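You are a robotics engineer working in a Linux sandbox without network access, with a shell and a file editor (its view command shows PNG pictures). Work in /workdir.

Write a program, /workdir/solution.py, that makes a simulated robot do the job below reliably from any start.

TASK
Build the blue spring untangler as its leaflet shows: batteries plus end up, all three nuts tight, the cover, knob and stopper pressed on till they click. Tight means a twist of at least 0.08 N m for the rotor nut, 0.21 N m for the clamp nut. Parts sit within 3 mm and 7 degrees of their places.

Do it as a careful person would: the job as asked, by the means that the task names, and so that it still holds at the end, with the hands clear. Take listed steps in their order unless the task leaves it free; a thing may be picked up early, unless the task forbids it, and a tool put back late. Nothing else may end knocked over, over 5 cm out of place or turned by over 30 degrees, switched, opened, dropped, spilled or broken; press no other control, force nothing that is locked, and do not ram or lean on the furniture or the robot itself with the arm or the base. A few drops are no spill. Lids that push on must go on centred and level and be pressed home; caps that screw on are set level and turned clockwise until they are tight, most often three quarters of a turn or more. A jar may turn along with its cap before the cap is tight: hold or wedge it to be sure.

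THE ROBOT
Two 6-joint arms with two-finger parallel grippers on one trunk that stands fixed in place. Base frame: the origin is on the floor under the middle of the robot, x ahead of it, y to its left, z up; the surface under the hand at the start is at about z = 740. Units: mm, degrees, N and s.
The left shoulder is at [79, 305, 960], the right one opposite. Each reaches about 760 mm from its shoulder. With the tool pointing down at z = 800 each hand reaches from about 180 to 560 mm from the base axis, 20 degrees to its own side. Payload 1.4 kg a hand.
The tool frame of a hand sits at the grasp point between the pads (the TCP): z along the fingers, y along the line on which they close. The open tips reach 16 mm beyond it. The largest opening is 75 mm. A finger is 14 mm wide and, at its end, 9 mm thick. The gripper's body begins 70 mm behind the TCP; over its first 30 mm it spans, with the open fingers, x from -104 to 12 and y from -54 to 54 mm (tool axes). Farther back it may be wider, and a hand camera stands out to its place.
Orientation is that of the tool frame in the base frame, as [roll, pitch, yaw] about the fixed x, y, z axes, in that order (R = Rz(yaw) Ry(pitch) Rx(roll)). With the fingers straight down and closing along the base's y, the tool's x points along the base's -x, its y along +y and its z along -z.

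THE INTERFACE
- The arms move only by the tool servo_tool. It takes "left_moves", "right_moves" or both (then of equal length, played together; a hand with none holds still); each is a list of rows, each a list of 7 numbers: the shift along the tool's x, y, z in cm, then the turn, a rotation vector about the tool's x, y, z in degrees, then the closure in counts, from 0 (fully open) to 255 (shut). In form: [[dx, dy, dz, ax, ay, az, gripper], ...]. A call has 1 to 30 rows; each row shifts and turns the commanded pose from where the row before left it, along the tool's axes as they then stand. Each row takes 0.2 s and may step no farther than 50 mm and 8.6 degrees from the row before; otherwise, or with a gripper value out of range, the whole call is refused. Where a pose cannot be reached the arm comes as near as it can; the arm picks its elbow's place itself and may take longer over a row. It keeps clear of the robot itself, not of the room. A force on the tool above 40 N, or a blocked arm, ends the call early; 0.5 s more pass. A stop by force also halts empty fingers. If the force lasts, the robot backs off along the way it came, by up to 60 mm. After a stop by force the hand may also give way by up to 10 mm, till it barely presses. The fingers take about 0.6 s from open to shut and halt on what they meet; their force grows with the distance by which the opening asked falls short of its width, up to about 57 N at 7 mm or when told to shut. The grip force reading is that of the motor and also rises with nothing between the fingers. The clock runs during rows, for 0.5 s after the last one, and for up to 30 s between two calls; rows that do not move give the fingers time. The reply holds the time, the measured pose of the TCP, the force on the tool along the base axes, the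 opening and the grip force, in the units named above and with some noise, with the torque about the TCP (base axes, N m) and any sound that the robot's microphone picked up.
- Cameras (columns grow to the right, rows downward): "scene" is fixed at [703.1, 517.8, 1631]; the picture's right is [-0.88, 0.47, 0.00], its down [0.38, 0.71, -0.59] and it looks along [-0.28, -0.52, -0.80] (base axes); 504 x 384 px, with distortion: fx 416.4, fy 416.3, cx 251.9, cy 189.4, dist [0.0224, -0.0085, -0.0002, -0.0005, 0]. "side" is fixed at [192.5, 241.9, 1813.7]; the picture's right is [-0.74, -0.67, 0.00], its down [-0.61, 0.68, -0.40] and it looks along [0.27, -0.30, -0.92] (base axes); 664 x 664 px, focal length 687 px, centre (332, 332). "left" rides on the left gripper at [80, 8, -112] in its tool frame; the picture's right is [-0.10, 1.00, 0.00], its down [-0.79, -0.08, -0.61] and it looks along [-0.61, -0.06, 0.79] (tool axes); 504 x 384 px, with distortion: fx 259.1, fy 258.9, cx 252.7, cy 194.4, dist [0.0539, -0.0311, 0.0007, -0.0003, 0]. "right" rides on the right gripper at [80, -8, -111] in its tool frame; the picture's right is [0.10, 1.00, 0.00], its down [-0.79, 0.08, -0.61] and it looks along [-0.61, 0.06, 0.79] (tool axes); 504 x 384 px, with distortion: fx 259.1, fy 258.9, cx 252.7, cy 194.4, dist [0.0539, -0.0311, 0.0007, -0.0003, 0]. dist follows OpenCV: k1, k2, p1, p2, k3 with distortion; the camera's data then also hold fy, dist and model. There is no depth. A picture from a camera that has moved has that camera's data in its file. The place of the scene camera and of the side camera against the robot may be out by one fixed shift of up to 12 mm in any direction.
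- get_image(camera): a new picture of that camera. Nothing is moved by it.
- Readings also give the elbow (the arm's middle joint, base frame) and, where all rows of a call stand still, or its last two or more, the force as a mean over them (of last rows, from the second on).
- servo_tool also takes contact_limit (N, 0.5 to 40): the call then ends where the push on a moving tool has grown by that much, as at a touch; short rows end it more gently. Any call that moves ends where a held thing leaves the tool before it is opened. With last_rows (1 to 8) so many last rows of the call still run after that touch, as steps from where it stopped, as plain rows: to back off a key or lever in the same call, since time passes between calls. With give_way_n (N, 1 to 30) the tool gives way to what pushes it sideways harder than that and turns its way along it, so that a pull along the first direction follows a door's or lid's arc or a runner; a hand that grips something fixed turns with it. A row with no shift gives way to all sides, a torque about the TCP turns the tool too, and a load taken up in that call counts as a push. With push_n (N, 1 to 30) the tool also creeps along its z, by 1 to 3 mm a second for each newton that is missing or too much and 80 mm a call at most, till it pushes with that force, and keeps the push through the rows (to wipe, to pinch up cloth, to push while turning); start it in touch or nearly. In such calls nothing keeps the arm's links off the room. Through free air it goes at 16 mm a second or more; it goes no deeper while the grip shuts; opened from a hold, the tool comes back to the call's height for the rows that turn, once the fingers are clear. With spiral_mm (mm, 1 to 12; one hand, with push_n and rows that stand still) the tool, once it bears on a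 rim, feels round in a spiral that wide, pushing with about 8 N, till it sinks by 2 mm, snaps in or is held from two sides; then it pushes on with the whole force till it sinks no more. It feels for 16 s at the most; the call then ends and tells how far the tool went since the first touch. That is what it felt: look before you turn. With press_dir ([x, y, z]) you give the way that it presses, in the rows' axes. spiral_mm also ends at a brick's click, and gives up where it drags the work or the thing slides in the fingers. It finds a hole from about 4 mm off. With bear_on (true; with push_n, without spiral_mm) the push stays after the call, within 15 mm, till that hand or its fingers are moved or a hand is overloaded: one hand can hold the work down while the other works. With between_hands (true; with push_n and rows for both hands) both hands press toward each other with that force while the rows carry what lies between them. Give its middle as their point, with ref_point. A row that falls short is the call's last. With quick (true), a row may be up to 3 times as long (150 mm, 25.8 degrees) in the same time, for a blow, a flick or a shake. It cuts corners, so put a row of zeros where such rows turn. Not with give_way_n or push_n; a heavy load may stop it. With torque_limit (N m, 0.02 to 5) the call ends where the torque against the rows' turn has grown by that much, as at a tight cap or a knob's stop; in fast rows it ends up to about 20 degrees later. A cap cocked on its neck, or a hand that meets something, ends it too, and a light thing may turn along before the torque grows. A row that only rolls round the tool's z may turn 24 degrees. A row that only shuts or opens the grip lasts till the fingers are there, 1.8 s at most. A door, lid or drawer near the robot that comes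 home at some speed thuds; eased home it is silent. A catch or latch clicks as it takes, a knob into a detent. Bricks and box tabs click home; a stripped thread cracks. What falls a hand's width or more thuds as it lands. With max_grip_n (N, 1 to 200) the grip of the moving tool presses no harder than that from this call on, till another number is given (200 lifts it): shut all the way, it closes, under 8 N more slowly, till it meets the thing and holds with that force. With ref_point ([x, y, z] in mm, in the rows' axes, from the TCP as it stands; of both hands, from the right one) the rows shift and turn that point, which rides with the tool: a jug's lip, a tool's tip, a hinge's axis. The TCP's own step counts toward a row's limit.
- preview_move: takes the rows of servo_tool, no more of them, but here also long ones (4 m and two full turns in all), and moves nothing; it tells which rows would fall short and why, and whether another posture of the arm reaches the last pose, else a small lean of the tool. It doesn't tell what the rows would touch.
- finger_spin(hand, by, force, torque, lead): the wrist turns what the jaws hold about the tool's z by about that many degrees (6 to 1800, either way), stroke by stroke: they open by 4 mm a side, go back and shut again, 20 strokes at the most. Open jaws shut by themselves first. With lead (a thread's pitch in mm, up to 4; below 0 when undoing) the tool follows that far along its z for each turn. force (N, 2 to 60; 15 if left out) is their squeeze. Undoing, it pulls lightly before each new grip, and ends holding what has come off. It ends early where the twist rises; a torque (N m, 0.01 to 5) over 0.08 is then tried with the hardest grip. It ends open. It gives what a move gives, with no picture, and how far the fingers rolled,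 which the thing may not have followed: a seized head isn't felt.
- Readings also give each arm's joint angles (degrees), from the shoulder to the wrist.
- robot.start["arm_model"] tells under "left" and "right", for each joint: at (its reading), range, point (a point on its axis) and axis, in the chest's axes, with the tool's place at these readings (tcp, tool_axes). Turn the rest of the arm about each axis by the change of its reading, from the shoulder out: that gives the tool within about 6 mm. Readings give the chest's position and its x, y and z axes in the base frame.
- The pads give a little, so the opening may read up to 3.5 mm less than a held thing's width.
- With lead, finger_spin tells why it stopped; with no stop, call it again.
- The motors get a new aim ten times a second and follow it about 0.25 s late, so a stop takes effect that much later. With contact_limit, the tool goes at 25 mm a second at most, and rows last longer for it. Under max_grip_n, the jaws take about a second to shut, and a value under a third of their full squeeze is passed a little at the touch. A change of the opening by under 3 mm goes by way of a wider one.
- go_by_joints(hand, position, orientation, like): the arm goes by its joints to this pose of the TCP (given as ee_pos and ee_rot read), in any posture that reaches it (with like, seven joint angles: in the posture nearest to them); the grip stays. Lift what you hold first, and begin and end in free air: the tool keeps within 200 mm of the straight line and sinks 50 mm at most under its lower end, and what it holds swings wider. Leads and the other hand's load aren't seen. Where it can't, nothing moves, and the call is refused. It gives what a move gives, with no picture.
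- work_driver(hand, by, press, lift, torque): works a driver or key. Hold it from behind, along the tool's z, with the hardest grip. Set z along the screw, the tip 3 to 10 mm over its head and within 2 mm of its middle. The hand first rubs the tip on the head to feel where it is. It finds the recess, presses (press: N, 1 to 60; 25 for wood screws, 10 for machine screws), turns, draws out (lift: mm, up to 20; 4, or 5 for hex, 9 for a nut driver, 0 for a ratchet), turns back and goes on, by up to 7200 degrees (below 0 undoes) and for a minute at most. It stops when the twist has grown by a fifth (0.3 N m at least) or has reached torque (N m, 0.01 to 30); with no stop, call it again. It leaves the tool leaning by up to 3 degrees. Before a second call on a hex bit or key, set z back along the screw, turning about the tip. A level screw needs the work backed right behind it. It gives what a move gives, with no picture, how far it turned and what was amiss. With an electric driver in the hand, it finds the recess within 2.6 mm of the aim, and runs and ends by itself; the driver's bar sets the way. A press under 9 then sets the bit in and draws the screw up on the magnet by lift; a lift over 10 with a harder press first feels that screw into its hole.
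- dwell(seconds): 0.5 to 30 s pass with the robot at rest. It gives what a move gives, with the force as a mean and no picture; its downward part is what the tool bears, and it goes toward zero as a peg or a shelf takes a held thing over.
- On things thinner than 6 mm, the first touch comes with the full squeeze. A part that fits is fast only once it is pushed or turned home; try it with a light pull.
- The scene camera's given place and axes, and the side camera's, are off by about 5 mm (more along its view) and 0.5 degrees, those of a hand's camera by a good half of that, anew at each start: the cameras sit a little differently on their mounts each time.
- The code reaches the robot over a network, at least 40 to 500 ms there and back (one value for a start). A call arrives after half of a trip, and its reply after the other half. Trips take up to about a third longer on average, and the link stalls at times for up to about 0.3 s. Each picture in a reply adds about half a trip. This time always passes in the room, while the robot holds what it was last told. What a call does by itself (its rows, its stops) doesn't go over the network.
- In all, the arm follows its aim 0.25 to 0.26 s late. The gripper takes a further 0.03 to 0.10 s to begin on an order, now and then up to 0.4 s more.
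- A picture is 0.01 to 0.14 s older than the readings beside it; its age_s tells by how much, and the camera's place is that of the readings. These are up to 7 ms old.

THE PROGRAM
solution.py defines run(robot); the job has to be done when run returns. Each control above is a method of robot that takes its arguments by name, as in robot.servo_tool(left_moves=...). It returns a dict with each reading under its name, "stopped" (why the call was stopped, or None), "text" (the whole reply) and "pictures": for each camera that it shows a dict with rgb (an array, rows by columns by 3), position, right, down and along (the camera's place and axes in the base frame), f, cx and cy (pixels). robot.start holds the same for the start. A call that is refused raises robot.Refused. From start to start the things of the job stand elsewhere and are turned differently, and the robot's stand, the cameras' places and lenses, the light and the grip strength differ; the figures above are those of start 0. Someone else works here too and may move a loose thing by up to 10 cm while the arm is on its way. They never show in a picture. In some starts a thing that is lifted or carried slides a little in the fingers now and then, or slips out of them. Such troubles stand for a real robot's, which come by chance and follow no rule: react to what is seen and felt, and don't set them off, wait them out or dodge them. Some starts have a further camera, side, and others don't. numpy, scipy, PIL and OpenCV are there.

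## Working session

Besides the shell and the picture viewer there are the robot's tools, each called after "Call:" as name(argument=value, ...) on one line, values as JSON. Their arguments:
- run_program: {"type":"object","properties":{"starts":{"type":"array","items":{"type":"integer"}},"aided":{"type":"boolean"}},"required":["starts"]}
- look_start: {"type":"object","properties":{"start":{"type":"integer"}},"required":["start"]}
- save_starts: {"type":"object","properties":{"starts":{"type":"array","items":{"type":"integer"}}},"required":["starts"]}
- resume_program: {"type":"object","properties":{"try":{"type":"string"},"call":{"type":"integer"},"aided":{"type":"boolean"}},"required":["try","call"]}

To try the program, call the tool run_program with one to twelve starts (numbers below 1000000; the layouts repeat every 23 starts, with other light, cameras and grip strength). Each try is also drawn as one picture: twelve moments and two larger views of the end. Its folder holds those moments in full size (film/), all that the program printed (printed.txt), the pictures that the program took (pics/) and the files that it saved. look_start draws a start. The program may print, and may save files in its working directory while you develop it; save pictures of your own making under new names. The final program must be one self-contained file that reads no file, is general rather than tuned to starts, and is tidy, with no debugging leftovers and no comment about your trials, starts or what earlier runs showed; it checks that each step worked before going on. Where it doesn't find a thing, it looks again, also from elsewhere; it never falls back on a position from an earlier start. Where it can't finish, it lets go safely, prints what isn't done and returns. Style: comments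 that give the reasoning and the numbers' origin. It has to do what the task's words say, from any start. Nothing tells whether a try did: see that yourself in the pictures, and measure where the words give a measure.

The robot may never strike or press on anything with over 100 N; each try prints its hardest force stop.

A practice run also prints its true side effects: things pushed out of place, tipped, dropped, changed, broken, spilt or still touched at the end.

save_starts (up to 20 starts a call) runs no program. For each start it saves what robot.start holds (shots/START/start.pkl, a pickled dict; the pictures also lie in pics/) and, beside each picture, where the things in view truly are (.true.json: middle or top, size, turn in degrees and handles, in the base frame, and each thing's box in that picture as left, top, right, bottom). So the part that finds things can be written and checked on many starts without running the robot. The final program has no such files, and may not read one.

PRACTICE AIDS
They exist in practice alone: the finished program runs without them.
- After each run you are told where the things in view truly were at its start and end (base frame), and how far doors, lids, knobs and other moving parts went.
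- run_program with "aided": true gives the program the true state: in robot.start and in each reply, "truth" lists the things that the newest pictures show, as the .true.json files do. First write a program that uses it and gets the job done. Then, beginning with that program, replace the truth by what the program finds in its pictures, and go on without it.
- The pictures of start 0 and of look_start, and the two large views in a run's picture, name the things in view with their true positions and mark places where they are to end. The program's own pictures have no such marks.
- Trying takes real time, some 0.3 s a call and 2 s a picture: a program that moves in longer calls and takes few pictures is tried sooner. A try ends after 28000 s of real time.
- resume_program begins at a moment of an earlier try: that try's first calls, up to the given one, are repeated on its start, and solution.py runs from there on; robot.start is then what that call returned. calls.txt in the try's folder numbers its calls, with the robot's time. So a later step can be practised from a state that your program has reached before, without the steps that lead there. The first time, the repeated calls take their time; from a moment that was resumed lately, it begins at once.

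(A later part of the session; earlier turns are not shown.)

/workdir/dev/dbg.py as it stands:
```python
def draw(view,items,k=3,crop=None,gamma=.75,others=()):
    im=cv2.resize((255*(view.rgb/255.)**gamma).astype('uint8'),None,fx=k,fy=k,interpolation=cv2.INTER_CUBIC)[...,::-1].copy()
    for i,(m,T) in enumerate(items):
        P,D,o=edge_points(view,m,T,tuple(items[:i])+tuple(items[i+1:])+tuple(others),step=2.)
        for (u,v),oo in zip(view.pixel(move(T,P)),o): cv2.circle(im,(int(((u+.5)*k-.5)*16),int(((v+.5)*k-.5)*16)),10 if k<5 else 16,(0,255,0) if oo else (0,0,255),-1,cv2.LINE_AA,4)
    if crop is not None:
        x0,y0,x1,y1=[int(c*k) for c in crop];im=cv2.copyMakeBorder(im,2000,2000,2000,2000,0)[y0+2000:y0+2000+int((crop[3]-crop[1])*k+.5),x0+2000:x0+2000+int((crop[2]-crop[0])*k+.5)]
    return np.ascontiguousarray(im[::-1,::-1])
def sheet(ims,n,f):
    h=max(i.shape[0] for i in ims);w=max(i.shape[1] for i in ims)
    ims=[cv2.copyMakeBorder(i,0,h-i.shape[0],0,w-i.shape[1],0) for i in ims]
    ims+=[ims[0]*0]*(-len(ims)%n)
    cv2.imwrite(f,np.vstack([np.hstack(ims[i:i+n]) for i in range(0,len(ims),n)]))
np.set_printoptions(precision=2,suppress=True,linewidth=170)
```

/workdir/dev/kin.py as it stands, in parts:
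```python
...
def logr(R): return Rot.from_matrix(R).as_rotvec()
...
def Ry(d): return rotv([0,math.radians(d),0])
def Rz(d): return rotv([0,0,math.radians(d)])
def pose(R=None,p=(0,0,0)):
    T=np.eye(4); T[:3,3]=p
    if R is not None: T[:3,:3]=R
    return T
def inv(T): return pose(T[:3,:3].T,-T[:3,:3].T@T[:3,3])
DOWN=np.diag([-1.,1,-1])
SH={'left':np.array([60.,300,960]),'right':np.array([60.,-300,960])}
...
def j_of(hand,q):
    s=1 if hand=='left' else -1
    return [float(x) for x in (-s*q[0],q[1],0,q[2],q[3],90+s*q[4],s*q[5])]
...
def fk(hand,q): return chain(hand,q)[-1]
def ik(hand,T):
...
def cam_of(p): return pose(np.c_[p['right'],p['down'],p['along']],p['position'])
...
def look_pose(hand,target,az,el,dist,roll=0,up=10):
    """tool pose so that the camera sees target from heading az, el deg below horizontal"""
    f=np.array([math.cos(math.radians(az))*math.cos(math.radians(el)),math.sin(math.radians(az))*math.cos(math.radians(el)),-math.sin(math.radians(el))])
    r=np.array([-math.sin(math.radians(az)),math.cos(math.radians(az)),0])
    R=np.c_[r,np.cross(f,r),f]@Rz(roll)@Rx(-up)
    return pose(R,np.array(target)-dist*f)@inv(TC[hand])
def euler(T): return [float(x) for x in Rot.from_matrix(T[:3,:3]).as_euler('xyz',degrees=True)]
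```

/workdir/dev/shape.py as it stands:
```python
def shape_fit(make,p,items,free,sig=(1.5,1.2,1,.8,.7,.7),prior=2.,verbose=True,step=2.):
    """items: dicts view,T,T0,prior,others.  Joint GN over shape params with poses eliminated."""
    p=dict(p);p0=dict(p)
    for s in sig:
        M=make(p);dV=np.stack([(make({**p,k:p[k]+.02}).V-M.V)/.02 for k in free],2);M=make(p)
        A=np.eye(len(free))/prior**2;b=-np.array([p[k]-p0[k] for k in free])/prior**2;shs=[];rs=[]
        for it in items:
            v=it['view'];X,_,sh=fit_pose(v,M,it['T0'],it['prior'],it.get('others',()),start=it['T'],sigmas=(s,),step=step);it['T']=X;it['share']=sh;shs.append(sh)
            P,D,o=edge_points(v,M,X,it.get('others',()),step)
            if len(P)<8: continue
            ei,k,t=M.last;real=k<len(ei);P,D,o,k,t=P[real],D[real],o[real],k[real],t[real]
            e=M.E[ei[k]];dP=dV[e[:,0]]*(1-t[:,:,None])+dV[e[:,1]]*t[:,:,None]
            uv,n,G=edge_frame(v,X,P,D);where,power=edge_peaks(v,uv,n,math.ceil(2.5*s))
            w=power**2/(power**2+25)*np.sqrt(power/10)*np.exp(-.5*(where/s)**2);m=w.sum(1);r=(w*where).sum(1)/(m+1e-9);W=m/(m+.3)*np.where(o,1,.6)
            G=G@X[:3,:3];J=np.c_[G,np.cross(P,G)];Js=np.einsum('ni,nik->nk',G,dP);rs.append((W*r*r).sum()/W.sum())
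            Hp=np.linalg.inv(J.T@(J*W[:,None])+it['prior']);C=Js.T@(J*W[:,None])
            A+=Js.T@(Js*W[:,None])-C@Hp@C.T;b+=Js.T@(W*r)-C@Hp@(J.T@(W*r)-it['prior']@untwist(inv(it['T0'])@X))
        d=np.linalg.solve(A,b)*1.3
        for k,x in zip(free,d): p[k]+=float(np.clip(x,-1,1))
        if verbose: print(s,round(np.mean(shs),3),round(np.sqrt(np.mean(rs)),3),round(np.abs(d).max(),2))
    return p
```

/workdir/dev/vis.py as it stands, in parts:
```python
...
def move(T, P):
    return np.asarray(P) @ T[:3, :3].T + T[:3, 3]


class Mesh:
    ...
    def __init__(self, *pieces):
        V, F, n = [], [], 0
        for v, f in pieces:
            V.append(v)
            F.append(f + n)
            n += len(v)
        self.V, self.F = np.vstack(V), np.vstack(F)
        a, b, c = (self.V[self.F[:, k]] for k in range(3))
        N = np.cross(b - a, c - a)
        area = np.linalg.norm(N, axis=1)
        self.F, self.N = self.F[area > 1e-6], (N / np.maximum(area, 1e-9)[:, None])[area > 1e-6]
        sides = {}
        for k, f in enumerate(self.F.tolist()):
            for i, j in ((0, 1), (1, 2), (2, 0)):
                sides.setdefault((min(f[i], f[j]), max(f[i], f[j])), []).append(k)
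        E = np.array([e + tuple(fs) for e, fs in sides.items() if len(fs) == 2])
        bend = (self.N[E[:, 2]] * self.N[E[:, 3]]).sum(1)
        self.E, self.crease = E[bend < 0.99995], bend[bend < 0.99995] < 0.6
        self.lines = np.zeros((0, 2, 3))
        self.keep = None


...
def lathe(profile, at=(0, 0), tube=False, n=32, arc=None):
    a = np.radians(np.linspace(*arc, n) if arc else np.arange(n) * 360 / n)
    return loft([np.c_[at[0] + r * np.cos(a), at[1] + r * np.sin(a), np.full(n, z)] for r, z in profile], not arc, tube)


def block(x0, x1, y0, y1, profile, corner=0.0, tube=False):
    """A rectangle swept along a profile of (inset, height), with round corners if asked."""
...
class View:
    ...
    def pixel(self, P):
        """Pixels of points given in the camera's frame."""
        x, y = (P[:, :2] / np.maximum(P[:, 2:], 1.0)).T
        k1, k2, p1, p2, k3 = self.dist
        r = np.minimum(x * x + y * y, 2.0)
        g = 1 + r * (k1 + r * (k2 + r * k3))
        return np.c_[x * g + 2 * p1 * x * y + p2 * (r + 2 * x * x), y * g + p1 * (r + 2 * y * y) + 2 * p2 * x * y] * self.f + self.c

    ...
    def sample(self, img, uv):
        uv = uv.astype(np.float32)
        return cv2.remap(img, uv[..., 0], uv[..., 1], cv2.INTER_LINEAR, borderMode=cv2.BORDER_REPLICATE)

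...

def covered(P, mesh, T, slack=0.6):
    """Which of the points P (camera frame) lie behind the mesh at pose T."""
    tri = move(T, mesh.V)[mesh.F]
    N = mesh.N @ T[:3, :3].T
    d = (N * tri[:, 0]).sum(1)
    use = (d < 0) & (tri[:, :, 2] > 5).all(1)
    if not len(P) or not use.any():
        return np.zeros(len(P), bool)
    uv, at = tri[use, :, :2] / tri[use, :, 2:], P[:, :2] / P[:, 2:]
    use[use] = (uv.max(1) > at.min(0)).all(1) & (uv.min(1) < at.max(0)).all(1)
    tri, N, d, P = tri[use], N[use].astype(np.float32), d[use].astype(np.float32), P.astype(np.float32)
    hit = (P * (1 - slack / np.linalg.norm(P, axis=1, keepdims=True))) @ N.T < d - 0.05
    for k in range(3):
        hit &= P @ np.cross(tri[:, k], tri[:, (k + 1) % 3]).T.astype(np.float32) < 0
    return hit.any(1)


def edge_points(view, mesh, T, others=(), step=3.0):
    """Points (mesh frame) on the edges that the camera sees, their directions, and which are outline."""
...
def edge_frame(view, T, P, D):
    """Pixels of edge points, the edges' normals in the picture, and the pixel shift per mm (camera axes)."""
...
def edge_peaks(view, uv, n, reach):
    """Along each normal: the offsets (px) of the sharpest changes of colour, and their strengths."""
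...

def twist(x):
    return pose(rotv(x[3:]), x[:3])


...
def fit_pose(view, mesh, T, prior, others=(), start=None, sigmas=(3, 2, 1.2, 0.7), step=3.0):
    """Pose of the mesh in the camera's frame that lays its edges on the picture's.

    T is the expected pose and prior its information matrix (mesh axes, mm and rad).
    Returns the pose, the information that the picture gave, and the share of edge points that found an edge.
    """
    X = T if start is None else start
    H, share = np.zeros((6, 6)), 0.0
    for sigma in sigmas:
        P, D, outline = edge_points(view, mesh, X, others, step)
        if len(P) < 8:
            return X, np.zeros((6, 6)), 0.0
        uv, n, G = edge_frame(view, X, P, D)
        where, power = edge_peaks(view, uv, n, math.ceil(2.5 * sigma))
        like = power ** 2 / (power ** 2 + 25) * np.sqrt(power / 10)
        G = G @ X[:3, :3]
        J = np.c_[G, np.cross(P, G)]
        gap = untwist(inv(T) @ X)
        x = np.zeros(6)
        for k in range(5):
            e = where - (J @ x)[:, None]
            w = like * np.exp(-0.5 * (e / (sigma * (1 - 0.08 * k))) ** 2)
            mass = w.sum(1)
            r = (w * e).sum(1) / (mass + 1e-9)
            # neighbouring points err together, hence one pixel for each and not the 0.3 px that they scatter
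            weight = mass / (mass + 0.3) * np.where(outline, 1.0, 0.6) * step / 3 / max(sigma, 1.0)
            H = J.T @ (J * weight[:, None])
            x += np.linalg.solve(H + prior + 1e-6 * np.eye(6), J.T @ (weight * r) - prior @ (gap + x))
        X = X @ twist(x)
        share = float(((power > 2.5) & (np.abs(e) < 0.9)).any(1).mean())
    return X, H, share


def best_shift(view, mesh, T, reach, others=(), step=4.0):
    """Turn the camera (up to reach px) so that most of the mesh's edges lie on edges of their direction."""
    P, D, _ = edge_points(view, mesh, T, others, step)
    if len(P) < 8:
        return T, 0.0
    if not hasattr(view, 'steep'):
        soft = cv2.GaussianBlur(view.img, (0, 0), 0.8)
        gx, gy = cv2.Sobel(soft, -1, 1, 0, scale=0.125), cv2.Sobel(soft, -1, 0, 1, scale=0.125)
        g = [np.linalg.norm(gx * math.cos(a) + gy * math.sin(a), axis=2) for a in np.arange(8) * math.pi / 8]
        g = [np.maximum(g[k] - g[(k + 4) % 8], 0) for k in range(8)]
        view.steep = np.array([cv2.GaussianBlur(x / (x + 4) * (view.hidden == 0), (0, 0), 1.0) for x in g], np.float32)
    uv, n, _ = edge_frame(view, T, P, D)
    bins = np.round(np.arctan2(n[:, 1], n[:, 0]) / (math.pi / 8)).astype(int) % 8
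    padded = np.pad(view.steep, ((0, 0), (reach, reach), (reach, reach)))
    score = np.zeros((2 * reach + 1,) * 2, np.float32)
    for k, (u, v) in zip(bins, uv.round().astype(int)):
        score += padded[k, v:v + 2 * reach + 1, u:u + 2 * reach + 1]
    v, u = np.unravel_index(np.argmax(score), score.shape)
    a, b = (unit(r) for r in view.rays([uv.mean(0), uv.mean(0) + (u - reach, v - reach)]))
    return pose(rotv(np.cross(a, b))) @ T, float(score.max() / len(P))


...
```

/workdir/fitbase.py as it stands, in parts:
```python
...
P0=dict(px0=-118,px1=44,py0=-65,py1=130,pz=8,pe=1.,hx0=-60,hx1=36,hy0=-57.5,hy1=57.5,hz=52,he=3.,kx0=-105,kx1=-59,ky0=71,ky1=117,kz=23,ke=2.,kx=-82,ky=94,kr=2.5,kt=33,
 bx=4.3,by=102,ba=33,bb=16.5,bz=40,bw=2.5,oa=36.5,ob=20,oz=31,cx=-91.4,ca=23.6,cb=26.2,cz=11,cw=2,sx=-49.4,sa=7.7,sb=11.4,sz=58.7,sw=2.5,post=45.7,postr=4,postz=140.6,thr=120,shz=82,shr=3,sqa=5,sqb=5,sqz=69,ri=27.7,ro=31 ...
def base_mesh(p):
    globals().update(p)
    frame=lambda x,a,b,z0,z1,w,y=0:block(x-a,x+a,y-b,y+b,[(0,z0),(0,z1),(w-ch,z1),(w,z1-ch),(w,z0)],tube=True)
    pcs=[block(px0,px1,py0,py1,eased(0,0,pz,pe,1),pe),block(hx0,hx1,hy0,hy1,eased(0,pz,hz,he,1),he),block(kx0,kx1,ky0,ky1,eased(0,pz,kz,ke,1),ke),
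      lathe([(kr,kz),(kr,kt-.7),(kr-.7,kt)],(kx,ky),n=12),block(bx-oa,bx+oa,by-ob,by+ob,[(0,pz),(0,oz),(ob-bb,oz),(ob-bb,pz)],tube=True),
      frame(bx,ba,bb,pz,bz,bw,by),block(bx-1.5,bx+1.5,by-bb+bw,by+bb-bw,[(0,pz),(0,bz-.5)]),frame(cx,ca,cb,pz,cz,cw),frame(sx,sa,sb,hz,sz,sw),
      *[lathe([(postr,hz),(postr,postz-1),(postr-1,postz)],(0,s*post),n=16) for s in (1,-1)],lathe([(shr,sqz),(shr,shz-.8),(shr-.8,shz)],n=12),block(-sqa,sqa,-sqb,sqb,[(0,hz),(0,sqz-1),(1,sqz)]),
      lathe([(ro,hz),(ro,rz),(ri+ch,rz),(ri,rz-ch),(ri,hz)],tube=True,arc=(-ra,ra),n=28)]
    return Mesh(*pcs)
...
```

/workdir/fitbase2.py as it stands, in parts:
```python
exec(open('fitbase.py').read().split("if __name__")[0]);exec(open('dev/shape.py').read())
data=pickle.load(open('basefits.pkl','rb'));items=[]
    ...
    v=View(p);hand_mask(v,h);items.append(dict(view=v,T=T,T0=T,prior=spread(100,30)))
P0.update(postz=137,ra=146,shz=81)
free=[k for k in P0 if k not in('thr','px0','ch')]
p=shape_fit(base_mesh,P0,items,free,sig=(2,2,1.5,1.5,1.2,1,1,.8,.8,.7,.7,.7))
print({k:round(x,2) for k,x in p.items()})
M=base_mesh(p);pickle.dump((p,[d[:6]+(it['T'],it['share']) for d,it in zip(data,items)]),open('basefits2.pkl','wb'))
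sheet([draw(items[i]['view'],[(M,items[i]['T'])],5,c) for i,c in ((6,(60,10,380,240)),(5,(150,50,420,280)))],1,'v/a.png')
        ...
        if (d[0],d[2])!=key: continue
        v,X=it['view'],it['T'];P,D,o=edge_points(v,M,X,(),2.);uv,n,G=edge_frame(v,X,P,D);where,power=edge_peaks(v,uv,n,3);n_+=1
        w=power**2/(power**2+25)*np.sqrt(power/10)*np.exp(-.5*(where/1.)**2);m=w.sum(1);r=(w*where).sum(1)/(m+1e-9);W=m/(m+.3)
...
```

View /workdir/v/a.png

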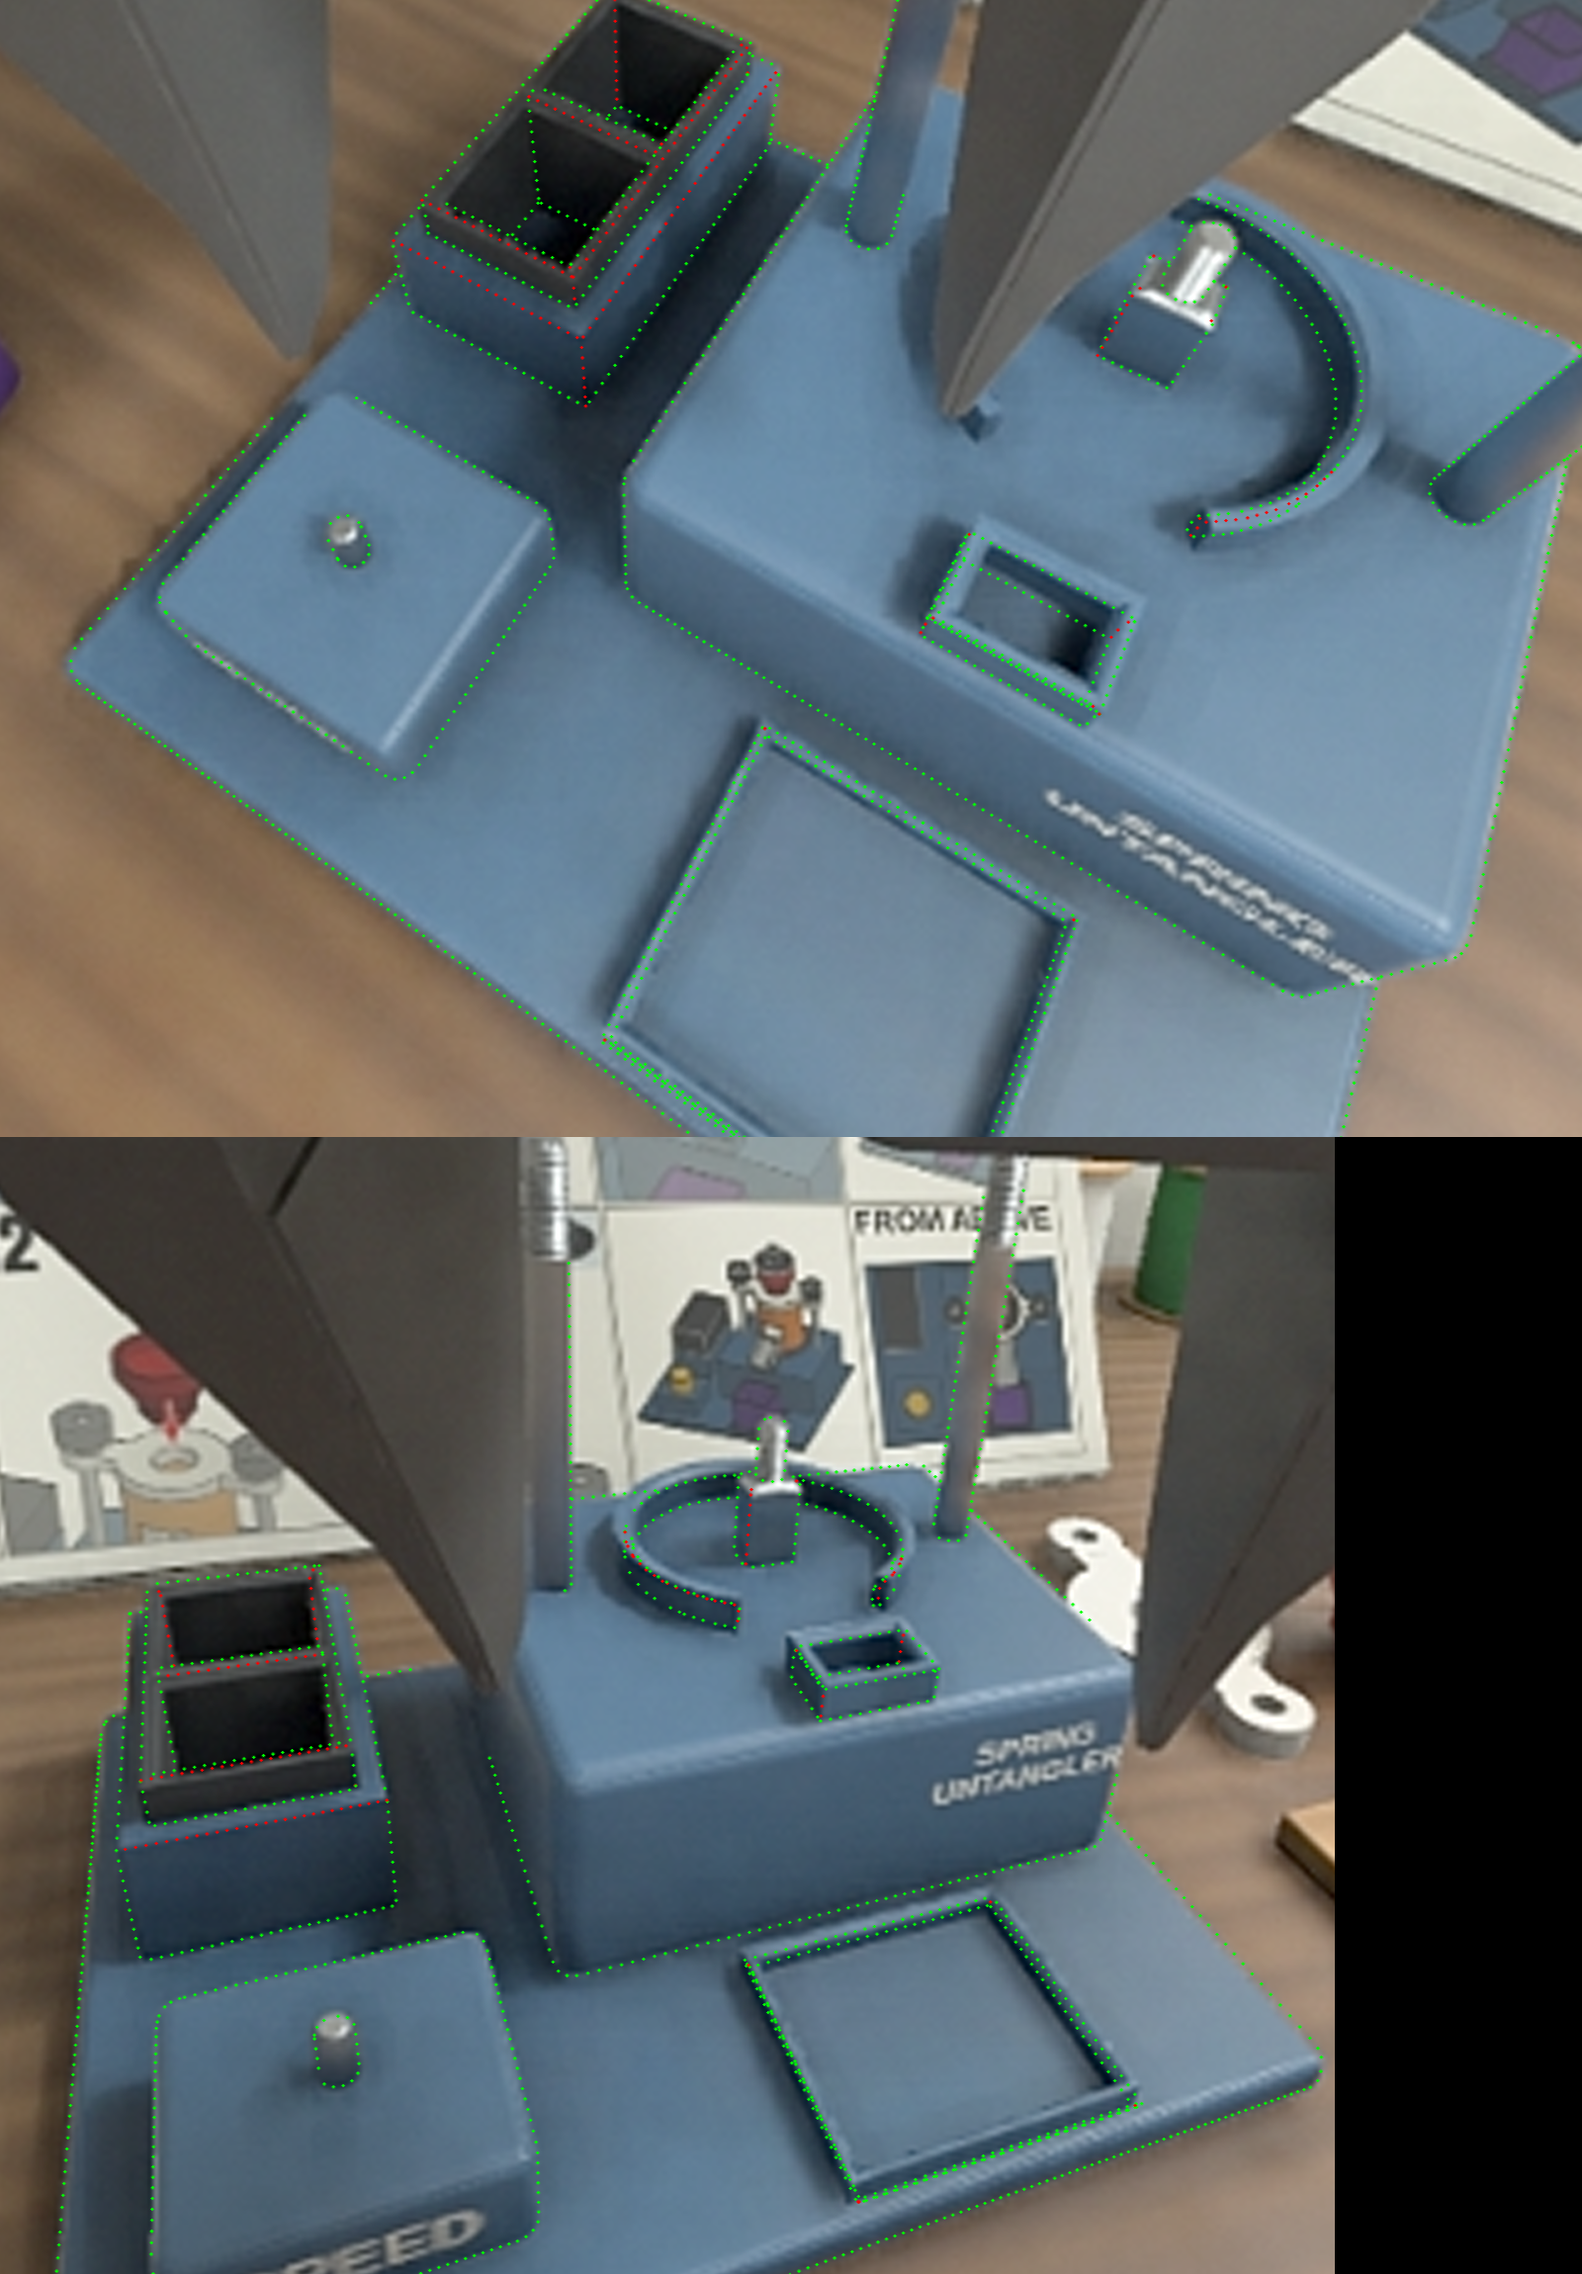

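```bash
cd /workdir; python3 - <<'E'
s=open('dev/vis.py').read()
s=s.replace('''        V, F, n = [], [], 0
        for v, f in pieces:
            V.append(v)
            F.append(f + n)
            n += len(v)
''','''        V, F, tone, n = [], [], [], 0
        for v, f, *rest in pieces:
            V.append(v)
            F.append(f + n)
            tone.append(np.full(len(f), rest[0] if rest else 1.0))
            n += len(v)
''').replace('''        sides = {}
''','''        self.tone = np.concatenate(tone)[area > 1e-6]
        sides = {}
''')
a=s.index('def covered(');b=s.index('def twist(')
s=s[:a]+'''def cast(P, mesh, T):
    """For rays through the points P (camera frame): the first face met (-1: none) and how far along (1: at P)."""
    tri = move(T, mesh.V)[mesh.F]
    N = mesh.N @ T[:3, :3].T
    d = (N * tri[:, 0]).sum(1)
    use = np.flatnonzero((d < 0) & (tri[:, :, 2] > 5).all(1))
    if len(P) and len(use):
        uv, at = tri[use, :, :2] / tri[use, :, 2:], P[:, :2] / P[:, 2:]
        use = use[(uv.max(1) > at.min(0)).all(1) & (uv.min(1) < at.max(0)).all(1)]
    face, far = np.full(len(P), -1), np.full(len(P), np.inf)
    if len(P) and len(use):
        tri, Q = tri[use], P.astype(np.float32)
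        hit = Q @ np.cross(tri[:, 0], tri[:, 1]).T.astype(np.float32) <= 0
        hit &= Q @ np.cross(tri[:, 1], tri[:, 2]).T.astype(np.float32) <= 0
        hit &= Q @ np.cross(tri[:, 2], tri[:, 0]).T.astype(np.float32) <= 0
        i, k = np.nonzero(hit)
        t = d[use[k]] / np.minimum((P[i] * N[use[k]]).sum(1), -1e-9)
        order = np.argsort(-t)
        face[i[order]], far[i[order]] = use[k[order]], t[order]
    return face, far


class Edges:
    """The points on a mesh's edges that the camera sees, with the brighter side where that is known."""

    def __init__(self, view, mesh, T, others=(), step=3.0, shade=True):
        eye = inv(T)[:3, 3]
        front = (mesh.N * (eye - mesh.V[mesh.F[:, 0]])).sum(1) > 0
        fa, fb = front[mesh.E[:, 2]], front[mesh.E[:, 3]]
        use = np.flatnonzero((fa != fb) | (fa & fb & mesh.crease))
        A, B = (move(T, mesh.V[mesh.E[use, k]]) for k in (0, 1))
        length = np.minimum(np.linalg.norm(view.pixel(A) - view.pixel(B), axis=1), 600) * (np.minimum(A[:, 2], B[:, 2]) > 20)
        total = np.cumsum(length)
        s = np.arange(step / 2, total[-1] if len(total) else 0, step)
        k = np.searchsorted(total, s)
        t = (1 - (total[k] - s) / length[k])[:, None]
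        C = A[k] * (1 - t) + B[k] * t
        ok = view.free(view.pixel(C))
        scene = ((mesh, T),) + tuple(others)
        for m, X in scene:
            ok[ok] = (1 - cast(C[ok], m, X)[1]) * np.linalg.norm(C[ok], axis=1) < 0.6
        self.ends, self.t, C, D = mesh.E[use[k[ok]], :2], t[ok], C[ok], (B - A)[k[ok]]
        self.P, self.D = move(inv(T), C), D @ T[:3, :3] / np.linalg.norm(D, axis=1, keepdims=True)
        self.sign, self.weight, self.n = np.zeros(len(C)), np.ones(len(C)), len(C)
        if shade and self.n:
            # light comes from above: a level face is about twice as bright as an upright one of the same stuff
            uv, n, _ = self.frame(view, T)
            rays = view.rays(np.vstack([uv + 0.7 * n, uv - 0.7 * n])) * 100
            near, light, slope, owner = np.full(len(rays), np.inf), np.zeros(len(rays)), np.zeros(len(rays)), np.full(len(rays), -1)
            for i, (m, X) in enumerate(scene):
                face, far = cast(rays, m, X)
                new = far < near
                near[new], owner[new] = far[new], i
                slope[new] = m.N[face[new]] @ X[:3, :3].T @ view.T[2, :3]
                light[new] = m.tone[face[new]] * (0.5 + 0.5 * np.clip(slope[new], -0.4, 1))
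            (a, b), (sa, sb), (oa, ob) = light.reshape(2, -1), slope.reshape(2, -1), owner.reshape(2, -1)
            inner = (oa == 0) & (ob == 0) & (a > 0) & (b > 0)
            clear = np.abs(a - b) > 0.2 * np.maximum(a, b)
            self.sign = np.sign(a - b) * (inner & clear)
            self.weight[inner & ~clear] = np.where(np.maximum(sa, sb) > 0.9, 0.0, 0.3)[inner & ~clear]
            self.weight[(oa == 0) & (ob == 0) & (a * b == 0)] = 0.6
            for name in ('ends', 't', 'P', 'D', 'sign'):
                setattr(self, name, getattr(self, name)[self.weight > 0])
            self.weight = self.weight[self.weight > 0]
            self.n = len(self.P)

    def frame(self, view, T):
        """Pixels, the edges' normals in the picture, and the shift along them per mm of the mesh's axes."""
        C = move(T, self.P)
        uv = view.pixel(C)
        G = np.stack([view.pixel(C + 0.1 * e) - uv for e in T[:3, :3].T], 2) * 10
        t = np.einsum('nij,nj->ni', G, self.D)
        t /= np.linalg.norm(t, axis=1, keepdims=True) + 1e-9
        n = np.c_[-t[:, 1], t[:, 0]]
        return uv, n, np.einsum('ni,nij->nj', n, G)

    def peaks(self, view, uv, n, reach):
        """Along each normal: the offsets (px) of the sharpest changes of colour, and their strengths."""
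        s = np.arange(-reach - 1, reach + 1.01, 0.5)
        line = uv[:, None] + s[None, :, None] * n[:, None]
        t = np.c_[n[:, 1], -n[:, 0]][:, None]
        prof = sum(view.sample(view.img, line + k * t) for k in (-1.2, 0, 1.2)) / 3
        step = prof[:, 2:] - prof[:, :-2]
        g = np.linalg.norm(step, axis=2) * (step.sum(2) * self.sign[:, None] >= 0)
        a, b, c = g[:, :-2], g[:, 1:-1], g[:, 2:]
        peak = (b > a) & (b >= c)
        return s[2:-2] + 0.25 * (a - c) / np.minimum(a - 2 * b + c, -1e-6) * peak, b * peak


'''+s[b:]
s=s.replace('''    for sigma in sigmas:
        P, D, outline = edge_points(view, mesh, X, others, step)
        if len(P) < 8:
            return X, np.zeros((6, 6)), 0.0
        uv, n, G = edge_frame(view, X, P, D)
        where, power = edge_peaks(view, uv, n, math.ceil(2.5 * sigma))
''','''    for i, sigma in enumerate(sigmas):
        if i % 2 == 0:
            edges = Edges(view, mesh, X, others, step)
        if edges.n < 8:
            return X, np.zeros((6, 6)), 0.0
        uv, n, G = edges.frame(view, X)
        where, power = edges.peaks(view, uv, n, math.ceil(2.5 * sigma))
''').replace('''        G = G @ X[:3, :3]
        J = np.c_[G, np.cross(P, G)]''','''        J = np.c_[G, np.cross(edges.P, G)]''').replace("np.where(outline, 1.0, 0.6) * step","edges.weight * step").replace("share = float(((power > 2.5) & (np.abs(e) < 0.9)).any(1).mean())","share = float(np.average(((power > 2.5) & (np.abs(e) < 0.9)).any(1), weights=edges.weight))")
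s=s.replace('''    P, D, _ = edge_points(view, mesh, T, others, step)
    if len(P) < 8:
        return T, 0.0''','''    edges = Edges(view, mesh, T, others, step, shade=False)
    if edges.n < 8:
        return T, 0.0''').replace("uv, n, _ = edge_frame(view, T, P, D)\n    bins","uv, n, _ = edges.frame(view, T)\n    bins").replace("score.max() / len(P)","score.max() / edges.n")
s=s.replace("        self.lines = np.zeros((0, 2, 3))\n        self.keep = None\n","")
open('dev/vis.py','w').write(s)
s=open('dev/dbg.py').read()
s=s.replace("P,D,o=edge_points(","e=Edges(").replace("zip(view.pixel(move(T,P)),o)","zip(view.pixel(move(T,e.P)),e.sign==0)")
open('dev/dbg.py','w').write(s)
s=open('dev/shape.py').read()
a=s.index("            P,D,o=edge_points");b=s.index("            w=power")
s=s[:a]+'''            E=Edges(v,M,X,it.get('others',()),step)
            if E.n<8: continue
            e,t,P=E.ends,E.t,E.P;dP=dV[e[:,0]]*(1-t[:,:,None])+dV[e[:,1]]*t[:,:,None]
            uv,n,G=E.frame(v,X);where,power=E.peaks(v,uv,n,math.ceil(2.5*s))
'''+s[b:].replace("np.where(o,1,.6)","E.weight").replace("G=G@X[:3,:3];","")
open('dev/shape.py','w').write(s)
s=open('fitbase.py').read()
s=s.replace("frame(bx,ba,bb,pz,bz,bw,by),block(bx-1.5,bx+1.5,by-bb+bw,by+bb-bw,[(0,pz),(0,bz-.5)])","(*frame(bx,ba,bb,pz,bz,bw,by),.35),(*block(bx-1.5,bx+1.5,by-bb+bw,by+bb-bw,[(0,pz),(0,bz-.5)]),.35)")
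s=s.replace("lathe([(kr,kz),(kr,kt-.7),(kr-.7,kt)],(kx,ky),n=12)","(*lathe([(kr,kz),(kr,kt-.7),(kr-.7,kt)],(kx,ky),n=12),0)").replace("*[lathe([(postr,hz),(postr,postz-1),(postr-1,postz)],(0,s*post),n=16) for s in (1,-1)],lathe([(shr,sqz),(shr,shz-.8),(shr-.8,shz)],n=12),block(-sqa,sqa,-sqb,sqb,[(0,hz),(0,sqz-1),(1,sqz)])","*[(*lathe([(postr,hz),(postr,postz-1),(postr-1,postz)],(0,s*post),n=16),0) for s in (1,-1)],(*lathe([(shr,sqz),(shr,shz-.8),(shr-.8,shz)],n=12),0),(*block(-sqa,sqa,-sqb,sqb,[(0,hz),(0,sqz-1),(1,sqz)]),0)")
open('fitbase.py','w').write(s)
s=open('fitbase2.py').read()
s=s.replace("P0.update(postz=137,ra=146,shz=81)","P0.update(pickle.load(open('basefits2.pkl','rb'))[0]);P0.update(pz=8,pe=1.5,hz=52,he=3,ke=3,cz=11,cw=2.5,ca=24.5,cb=26.5,sw=3,sa=8,sb=12,sz=58.5,ro=30.5,ri=27.6,rz=58,bw=3,ba=32.5,bb=16.5)").replace("not in('thr','px0','ch')","not in('thr','px0','pe')")
s=s.replace("P,D,o=edge_points(v,M,X,(),2.);uv,n,G=edge_frame(v,X,P,D);where,power=edge_peaks(v,uv,n,3)","E=Edges(v,M,X,(),2.);P=E.P;uv,n,G=E.frame(v,X);where,power=E.peaks(v,uv,n,3)").replace("G@X[:3,:3]","G").replace("open('basefits2.pkl','wb')","open('basefits3.pkl','wb')").replace("(2,2,1.5,1.5,1.2,1,1,.8,.8,.7,.7,.7)","(1.5,1.2,1.2,1,1,1,1,.8,.8,.8,.8,.8)").replace("],5,c)","],4,c)")
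open('fitbase2.py','w').write(s)
E
export OMP_NUM_THREADS=1; time python3 fitbase2.py
```

```text
1.5 0.679 0.761 1.95
1.2 0.776 0.555 1.3
1.2 0.776 0.557 1.23
1 0.795 0.482 1.3
1 0.788 0.498 1.34
1 0.801 0.472 1.3
1 0.788 0.497 1.4
0.8 0.8 0.413 1.3
0.8 0.79 0.429 1.47
0.8 0.803 0.401 1.3
0.8 0.791 0.425 1.54
0.8 0.803 0.399 1.3
{'px0': -118, 'px1': 44.67, 'py0': -65.76, 'py1': 132.43, 'pz': 6.64, 'pe': 1.5, 'hx0': -59.41, 'hx1': 37.4, 'hy0': -57.97, 'hy1': 57.89, 'hz': 52.45, 'he': 4.03, 'kx0': -104.19, 'kx1': -57.99, 'ky0': 70.18, 'ky1': 119.73, 'kz': 25.2, 'ke': 4.86, 'kx': -81.59, 'ky': 94.35, 'kr': 2.59, 'kt': 34.6, 'bx': 4.47, 'by': 102.34, 'ba': 32.27, 'bb': 16.23, 'bz': 38.7, 'bw': 2.62, 'oa': 36.88, 'ob': 20.83, 'oz': 32.18, 'cx': -90.29, 'ca': 24.74, 'cb': 26.7, 'cz': 11.46, 'cw': 3.5, 'sx': -49.15, 'sa': 8.35, 'sb': 11.52, 'sz': 59.53, 'sw': 3.21, 'post': 45.11, 'postr': 3.82, 'postz': 138.58, 'thr': 120, 'shz': 83.45, 'shr': 2.78, 'sqa': 3.8, 'sqb': 5.38, 'sqz': 71.34, 'ri': 27.25, 'ro': 31.87, 'rz': 60.13, 'ra': 149.68, 'ch': 1.0}
(0, 'right') 9 [ 0.   -0.31 -0.23 -0.03] [0.27 0.11 0.17 0.08]
(5, 'left') 8 [-1.6  -0.5   0.69 -0.72] [0.4  0.15 0.43 0.22]
(5, 'right') 3 [ 2.96 -0.95  1.61 -0.71] [0.86 0.42 0.84 0.75]
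(10, 'left') 3 [-0.06 -0.7   2.68 -0.71] [0.58 0.3  0.93 0.42]
(10, 'right') 11 [ 1.48 -0.05  0.1  -0.51] [0.4  0.17 0.36 0.21]
(14, 'left') 14 [ 0.6  -0.34 -1.36  0.38] [0.29 0.13 0.25 0.12]
(14, 'right') 1 [-1.28  0.42  3.14 -1.2 ] [0.95 0.68 1.65 0.87]
(18, 'left') 4 [-0.82 -1.16  4.23 -2.09] [0.52 0.25 0.79 0.38]
(18, 'right') 12 [ 0.1   0.07  1.53 -1.71] [0.35 0.13 0.31 0.19]
real	0m58.477s
user	0m57.844s
sys	0m0.556s
```

```bash
cd /workdir; sed -i 's/d=np.linalg.solve(A,b)\*1.3/d=np.linalg.solve(A+np.eye(len(A))*5,b);d*=min(1,1\/np.abs(d).max())/; s/for k,x in zip(free,d): p\[k\]+=float(np.clip(x,-1,1))/for k,x in zip(free,d): p[k]+=float(x)/' dev/shape.py; sed -i "s/not in('thr','px0','pe')/not in('thr','px0','pe','ch')/; s/^# lens check.*/raise SystemExit/" fitbase2.py; export OMP_NUM_THREADS=1; python3 fitbase2.py | tail -5
cat > dev/ex3.py <<'E'
LOG=[];FR=[]
def run(robot):
    cmd={}
    def keep(r): return {k:v for k,v in r.items() if k not in('text','truth','pictures')}
    def go(h,T):
        q=ik(h,T)
        r=robot.go_by_joints(hand=h,position=[float(x) for x in T[:3,3]],orientation=euler(T),like=j_of(h,q));cmd[h]=T;FR.append((h,'go',q,keep(r)));return r
    def path(h,qs,tag,g=0,**kw):
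        rows=[]
        for q in qs:
            T=fk(h,q);D=inv(cmd[h])@T;rows.append([*(D[:3,3]/10).tolist(),*np.degrees(logr(D[:3,:3])).tolist(),g]);cmd[h]=T
        r=robot.servo_tool(**{h+'_moves':rows},**kw);FR.append((h,tag,np.array(qs),keep(r)));return r
    def snap(h,tag):
        r=robot.get_image(camera=h);LOG.append((h,tag,FR[-1][3],r['pictures'][h],len(FR)))
    p=robot.start['pictures']['scene']
    hsv=cv2.cvtColor(p['rgb'],cv2.COLOR_RGB2HSV)
    m=((hsv[...,0]>95)&(hsv[...,0]<112)&(hsv[...,1]>70)).astype(np.uint8)
    m=cv2.morphologyEx(m,cv2.MORPH_OPEN,np.ones((5,5)))
    n,l,st,c=cv2.connectedComponentsWithStats(m);u,v=c[1+np.argmax(st[1:,4])]
    r=cam_of(p)[:3,:3]@[(u-p['cx'])/p['f'],(v-p['cy'])/p['f'],1];B=p['position']+r*(765-p['position'][2])/r[2]
    h='left' if B[1]>0 else 'right';o='right' if h=='left' else 'left';s=1 if h=='left' else -1
    go(o,fk(o,[-45*s,-10,100,60,0,0]))
    a0=math.degrees(math.atan2(B[1]-SH[h][1],B[0]-SH[h][0]))
    T=look_pose(h,B+[0,0,15],a0,42,290,0,12);q0=ik(h,T);print(q0)
    go(h,T)
    for k in range(3): snap(h,'ring')
    q=q0.copy()
    # all joints together: out, then small steps on, then small steps back
    for sg in (np.array([1,1,-1,1,1,1.]),np.array([-1,-1,-1,-1,1,-1.])):
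        for d,n in ((-3,3),(0,1),(3,3),(0,1),(0,5),(.3,1),(.3,1),(-.3,1),(-.3,1),(-.3,1),(-.3,1),(-.3,1),(-.3,1),(-.3,1),(-.3,1),(-.3,1),(-.3,1),(3,10),(-3,10),(2.4,3)):
            path(h,[q+sg*d*(k+1)/n for k in range(n)],'step');q=q+sg*d
            if d!=0 and (abs(d)>1 or len(FR)%2): snap(h,'step')
    # decaying shake
    for amp,n,per in ((1.2,14,2),(1.2,14,4),(1.5,28,4),(.8,14,4)):
        for d in (2,-2):
            q=q+d*np.array([1,1,-1,1,1,1.]);sg=np.array([1,1,-1,1,1,1.])
            path(h,[q-sg*d/2,q]+[q+sg*amp*(1-k/n)*(1 if (k%per)<per/2 else -1) for k in range(n-1)]+[q],f'shake{amp},{n},{per}');snap(h,'shake')
    # the hands seen by each other
    go(h,fk(h,[45*s,-10,100,60,0,0]))
    for a,b,sa in ((o,h,-s),(h,o,s)):
        c=np.array([360,30*sa,960.])
        for k,(yaw,tilt) in enumerate(((0,0),(-60*sa,0),(-130*sa,0),(-50*sa,50))):
            Ta=pose(Rz(yaw)@Ry(-tilt)@DOWN,c)
            if ik(a,Ta) is None: print('no',yaw);continue
            try:
                go(a,Ta)
                for az,el,dist in ((50*sa,5,300),(70*sa,25,300))[:1+(k<2)]:
                    Tb=look_pose(b,c+[0,0,50],az,el,dist,0,18)
                    if ik(b,Tb) is None: print('nob',az);continue
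                    go(b,Tb);snap(b,'hand')
            except robot.Refused as e: print(e)
        go(b,fk(b,[-45*sa,-10,100,60,0,0]));go(a,fk(a,[45*sa,-10,100,60,0,0]))
    pickle.dump((robot.start,LOG,FR),open('log.pkl','wb'))
E
cat dev/kin.py dev/ex3.py > solution.py; cat > rp.py <<'E'
import sys,glob
for f in sys.argv[1:]: print(f);print(open(f).read()[-1500:])
E
```

```text
0.8 0.8 0.417 0.08
0.8 0.8 0.415 0.07
0.8 0.799 0.414 0.07
0.8 0.8 0.413 0.09
{'px0': -118, 'px1': 44.71, 'py0': -65.77, 'py1': 132.45, 'pz': 6.65, 'pe': 1.5, 'hx0': -59.4, 'hx1': 37.42, 'hy0': -58.0, 'hy1': 57.92, 'hz': 52.55, 'he': 4.11, 'kx0': -104.2, 'kx1': -57.97, 'ky0': 70.19, 'ky1': 119.75, 'kz': 25.25, 'ke': 4.88, 'kx': -81.59, 'ky': 94.34, 'kr': 2.59, 'kt': 34.63, 'bx': 4.4, 'by': 102.42, 'ba': 32.3, 'bb': 16.43, 'bz': 39.4, 'bw': 3.8, 'oa': 36.79, 'ob': 20.9, 'oz': 32.3, 'cx': -90.32, 'ca': 24.72, 'cb': 26.67, 'cz': 11.45, 'cw': 3.4, 'sx': -49.08, 'sa': 8.5, 'sb': 11.57, 'sz': 59.87, 'sw': 3.49, 'post': 45.12, 'postr': 3.82, 'postz': 138.61, 'thr': 120, 'shz': 83.52, 'shr': 2.78, 'sqa': 3.83, 'sqb': 5.37, 'sqz': 71.41, 'ri': 27.26, 'ro': 31.89, 'rz': 60.2, 'ra': 149.73, 'ch': 1.0}
```

Call:
run_program(starts=[0,3,13])

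```text
start 0: the program ran to its end; ended at 170 s after 120 calls; force stops 0; side effects: none; picture: runs/007_start0/film.png
truly, at the start (base frame, mm): battery cell middle [569.0, 79.0, 765.0], turned -48.0 degrees; beater peg middle [530.0, -442.0, 756.0], turned 145.0 degrees; battery cell middle [513.0, 144.0, 765.0], turned 168.0 degrees; beater peg middle [587.0, -424.0, 756.0], turned 83.0 degrees; spacer ring middle [508.0, 216.0, 745.0], turned 103.0 degrees; beater rotor middle [367.0, 182.0, 748.0], turned 138.0 degrees; untangler drum middle [467.0, -480.0, 770.0], turned 150.0 degrees; outlet chute middle [296.0, -284.0, 754.0], turned -169.0 degrees; spring cup middle [431.0, 55.0, 759.0], turned 11.0 degrees; drum plate middle [555.0, -278.0, 744.0], turned -2.0 degrees; feed hopper middle [530.0, -334.0, 761.0], turned -129.0 degrees; battery cover middle [675.0, 185.0, 754.0], turned -142.0 degrees; speed knob middle [331.0, 103.0, 749.0], turned 79.0 degrees; rotor nut middle [723.0, -454.0, 749.0], turned -96.0 degrees; clamp nut middle [363.0, -127.0, 748.0], turned 13.0 degrees; clamp nut middle [275.0, -137.0, 748.0], turned 101.0 degrees
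truly, at the end (base frame, mm): battery cell middle [569.0, 79.0, 765.0], turned -48.0 degrees; beater peg middle [530.0, -442.0, 756.0], turned 145.0 degrees; battery cell middle [513.0, 144.0, 765.0], turned 168.0 degrees; beater peg middle [587.0, -424.0, 756.0], turned 83.0 degrees; spacer ring middle [508.0, 216.0, 745.0], turned 103.0 degrees; beater rotor middle [367.0, 182.0, 748.0], turned 138.0 degrees; untangler drum middle [467.0, -480.0, 770.0], turned 150.0 degrees; outlet chute middle [296.0, -284.0, 754.0], turned -169.0 degrees; spring cup middle [431.0, 55.0, 759.0], turned 11.0 degrees; drum plate middle [555.0, -278.0, 744.0], turned -2.0 degrees; feed hopper middle [530.0, -334.0, 761.0], turned -129.0 degrees; battery cover middle [675.0, 185.0, 754.0], turned -142.0 degrees; speed knob middle [331.0, 103.0, 749.0], turned 79.0 degrees; rotor nut middle [723.0, -454.0, 749.0], turned -96.0 degrees; clamp nut middle [363.0, -127.0, 748.0], turned 13.0 degrees; clamp nut middle [275.0, -137.0, 748.0], turned 101.0 degrees
[24.6663765  19.87168957 99.51105592 38.44798806  0.23024145 -5.03682844]

start 3: the program ran to its end; ended at 175 s after 120 calls; force stops 0; side effects: none; picture: runs/007_start3/film.png
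truly, at the start (base frame, mm): battery cell middle [565.0, 294.0, 765.0], turned 125.0 degrees; beater peg middle [368.0, 89.0, 756.0], turned -174.0 degrees; battery cell middle [727.0, 306.0, 765.0], turned 84.0 degrees; beater peg middle [337.0, -291.0, 756.0], turned 64.0 degrees; spacer ring middle [516.0, 213.0, 745.0], turned -5.0 degrees; beater rotor middle [524.0, 360.0, 748.0], turned 55.0 degrees; untangler drum middle [593.0, -128.0, 770.0], turned -175.0 degrees; outlet chute middle [291.0, -201.0, 754.0], turned 135.0 degrees; spring cup middle [460.0, 181.0, 759.0], turned 94.0 degrees; drum plate middle [558.0, -242.0, 744.0], turned -97.0 degrees; feed hopper middle [535.0, -342.0, 761.0], turned 91.0 degrees; battery cover middle [606.0, 201.0, 754.0], turned -38.0 degrees; speed knob middle [677.0, 328.0, 749.0], turned -163.0 degrees; rotor nut middle [346.0, -63.0, 749.0], turned -29.0 degrees; clamp nut middle [626.0, -9.0, 748.0], turned 67.0 degrees; clamp nut middle [313.0, 182.0, 748.0], turned -68.0 degrees
truly, at the end (base frame, mm): battery cell middle [565.0, 294.0, 765.0], turned 125.0 degrees; beater peg middle [368.0, 89.0, 756.0], turned -174.0 degrees; battery cell middle [727.0, 306.0, 765.0], turned 84.0 degrees; beater peg middle [337.0, -291.0, 756.0], turned 64.0 degrees; spacer ring middle [516.0, 213.0, 745.0], turned -5.0 degrees; beater rotor middle [524.0, 360.0, 748.0], turned 55.0 degrees; untangler drum middle [593.0, -128.0, 770.0], turned -175.0 degrees; outlet chute middle [291.0, -201.0, 754.0], turned 135.0 degrees; spring cup middle [460.0, 181.0, 759.0], turned 94.0 degrees; drum plate middle [558.0, -242.0, 744.0], turned -97.0 degrees; feed hopper middle [535.0, -342.0, 761.0], turned 91.0 degrees;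 battery cover middle [606.0, 201.0, 754.0], turned -38.0 degrees; speed knob middle [677.0, 328.0, 749.0], turned -163.0 degrees; rotor nut middle [346.0, -63.0, 749.0], turned -29.0 degrees; clamp nut middle [626.0, -9.0, 748.0], turned 67.0 degrees; clamp nut middle [313.0, 182.0, 748.0], turned -68.0 degrees
[-27.09204534  21.19377233  97.68565447  38.9512694   -0.22642271
   5.04620041]

start 13: the program ran to its end; ended at 120 s after 120 calls; force stops 0; side effects: none; picture: runs/007_start13/film.png
truly, at the start (base frame, mm): battery cell middle [569.0, 392.0, 765.0], turned -174.0 degrees; beater peg middle [522.0, -62.0, 765.0], turned 111.0 degrees; battery cell middle [545.0, 251.0, 765.0], turned -17.0 degrees; beater peg middle [596.0, -154.0, 756.0], turned 59.0 degrees; spacer ring middle [653.0, 371.0, 745.0], turned -65.0 degrees; beater rotor middle [385.0, 346.0, 748.0], turned -109.0 degrees; untangler drum middle [526.0, -169.0, 770.0], turned -72.0 degrees; outlet chute middle [306.0, 200.0, 754.0], turned 34.0 degrees; spring cup middle [604.0, 294.0, 759.0], turned -170.0 degrees; drum plate middle [551.0, -67.0, 744.0], turned 4.0 degrees; feed hopper middle [439.0, -260.0, 761.0], turned -64.0 degrees; battery cover middle [425.0, 260.0, 754.0], turned -21.0 degrees; speed knob middle [489.0, 415.0, 749.0], turned 33.0 degrees; rotor nut middle [419.0, -53.0, 758.0], turned 130.0 degrees; clamp nut middle [344.0, 412.0, 748.0], turned -180.0 degrees; clamp nut middle [340.0, 6.0, 748.0], turned 23.0 degrees
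truly, at the end (base frame, mm): battery cell middle [569.0, 392.0, 765.0], turned -174.0 degrees; beater peg middle [522.0, -62.0, 765.0], turned 111.0 degrees; battery cell middle [545.0, 251.0, 765.0], turned -17.0 degrees; beater peg middle [596.0, -154.0, 756.0], turned 59.0 degrees; spacer ring middle [653.0, 371.0, 745.0], turned -65.0 degrees; beater rotor middle [385.0, 346.0, 748.0], turned -109.0 degrees; untangler drum middle [526.0, -169.0, 770.0], turned -72.0 degrees; outlet chute middle [306.0, 200.0, 754.0], turned 34.0 degrees; spring cup middle [604.0, 294.0, 759.0], turned -170.0 degrees; drum plate middle [551.0, -67.0, 744.0], turned 4.0 degrees; feed hopper middle [439.0, -260.0, 761.0], turned -64.0 degrees; battery cover middle [425.0, 260.0, 754.0], turned -21.0 degrees; speed knob middle [489.0, 415.0, 749.0], turned 33.0 degrees; rotor nut middle [419.0, -53.0, 758.0], turned 130.0 degrees; clamp nut middle [344.0, 412.0, 748.0], turned -180.0 degrees; clamp nut middle [340.0, 6.0, 748.0], turned 23.0 degrees
[-26.82123678  14.76315678 106.2785443   36.78919763  -0.24641982
   4.99712317]
```

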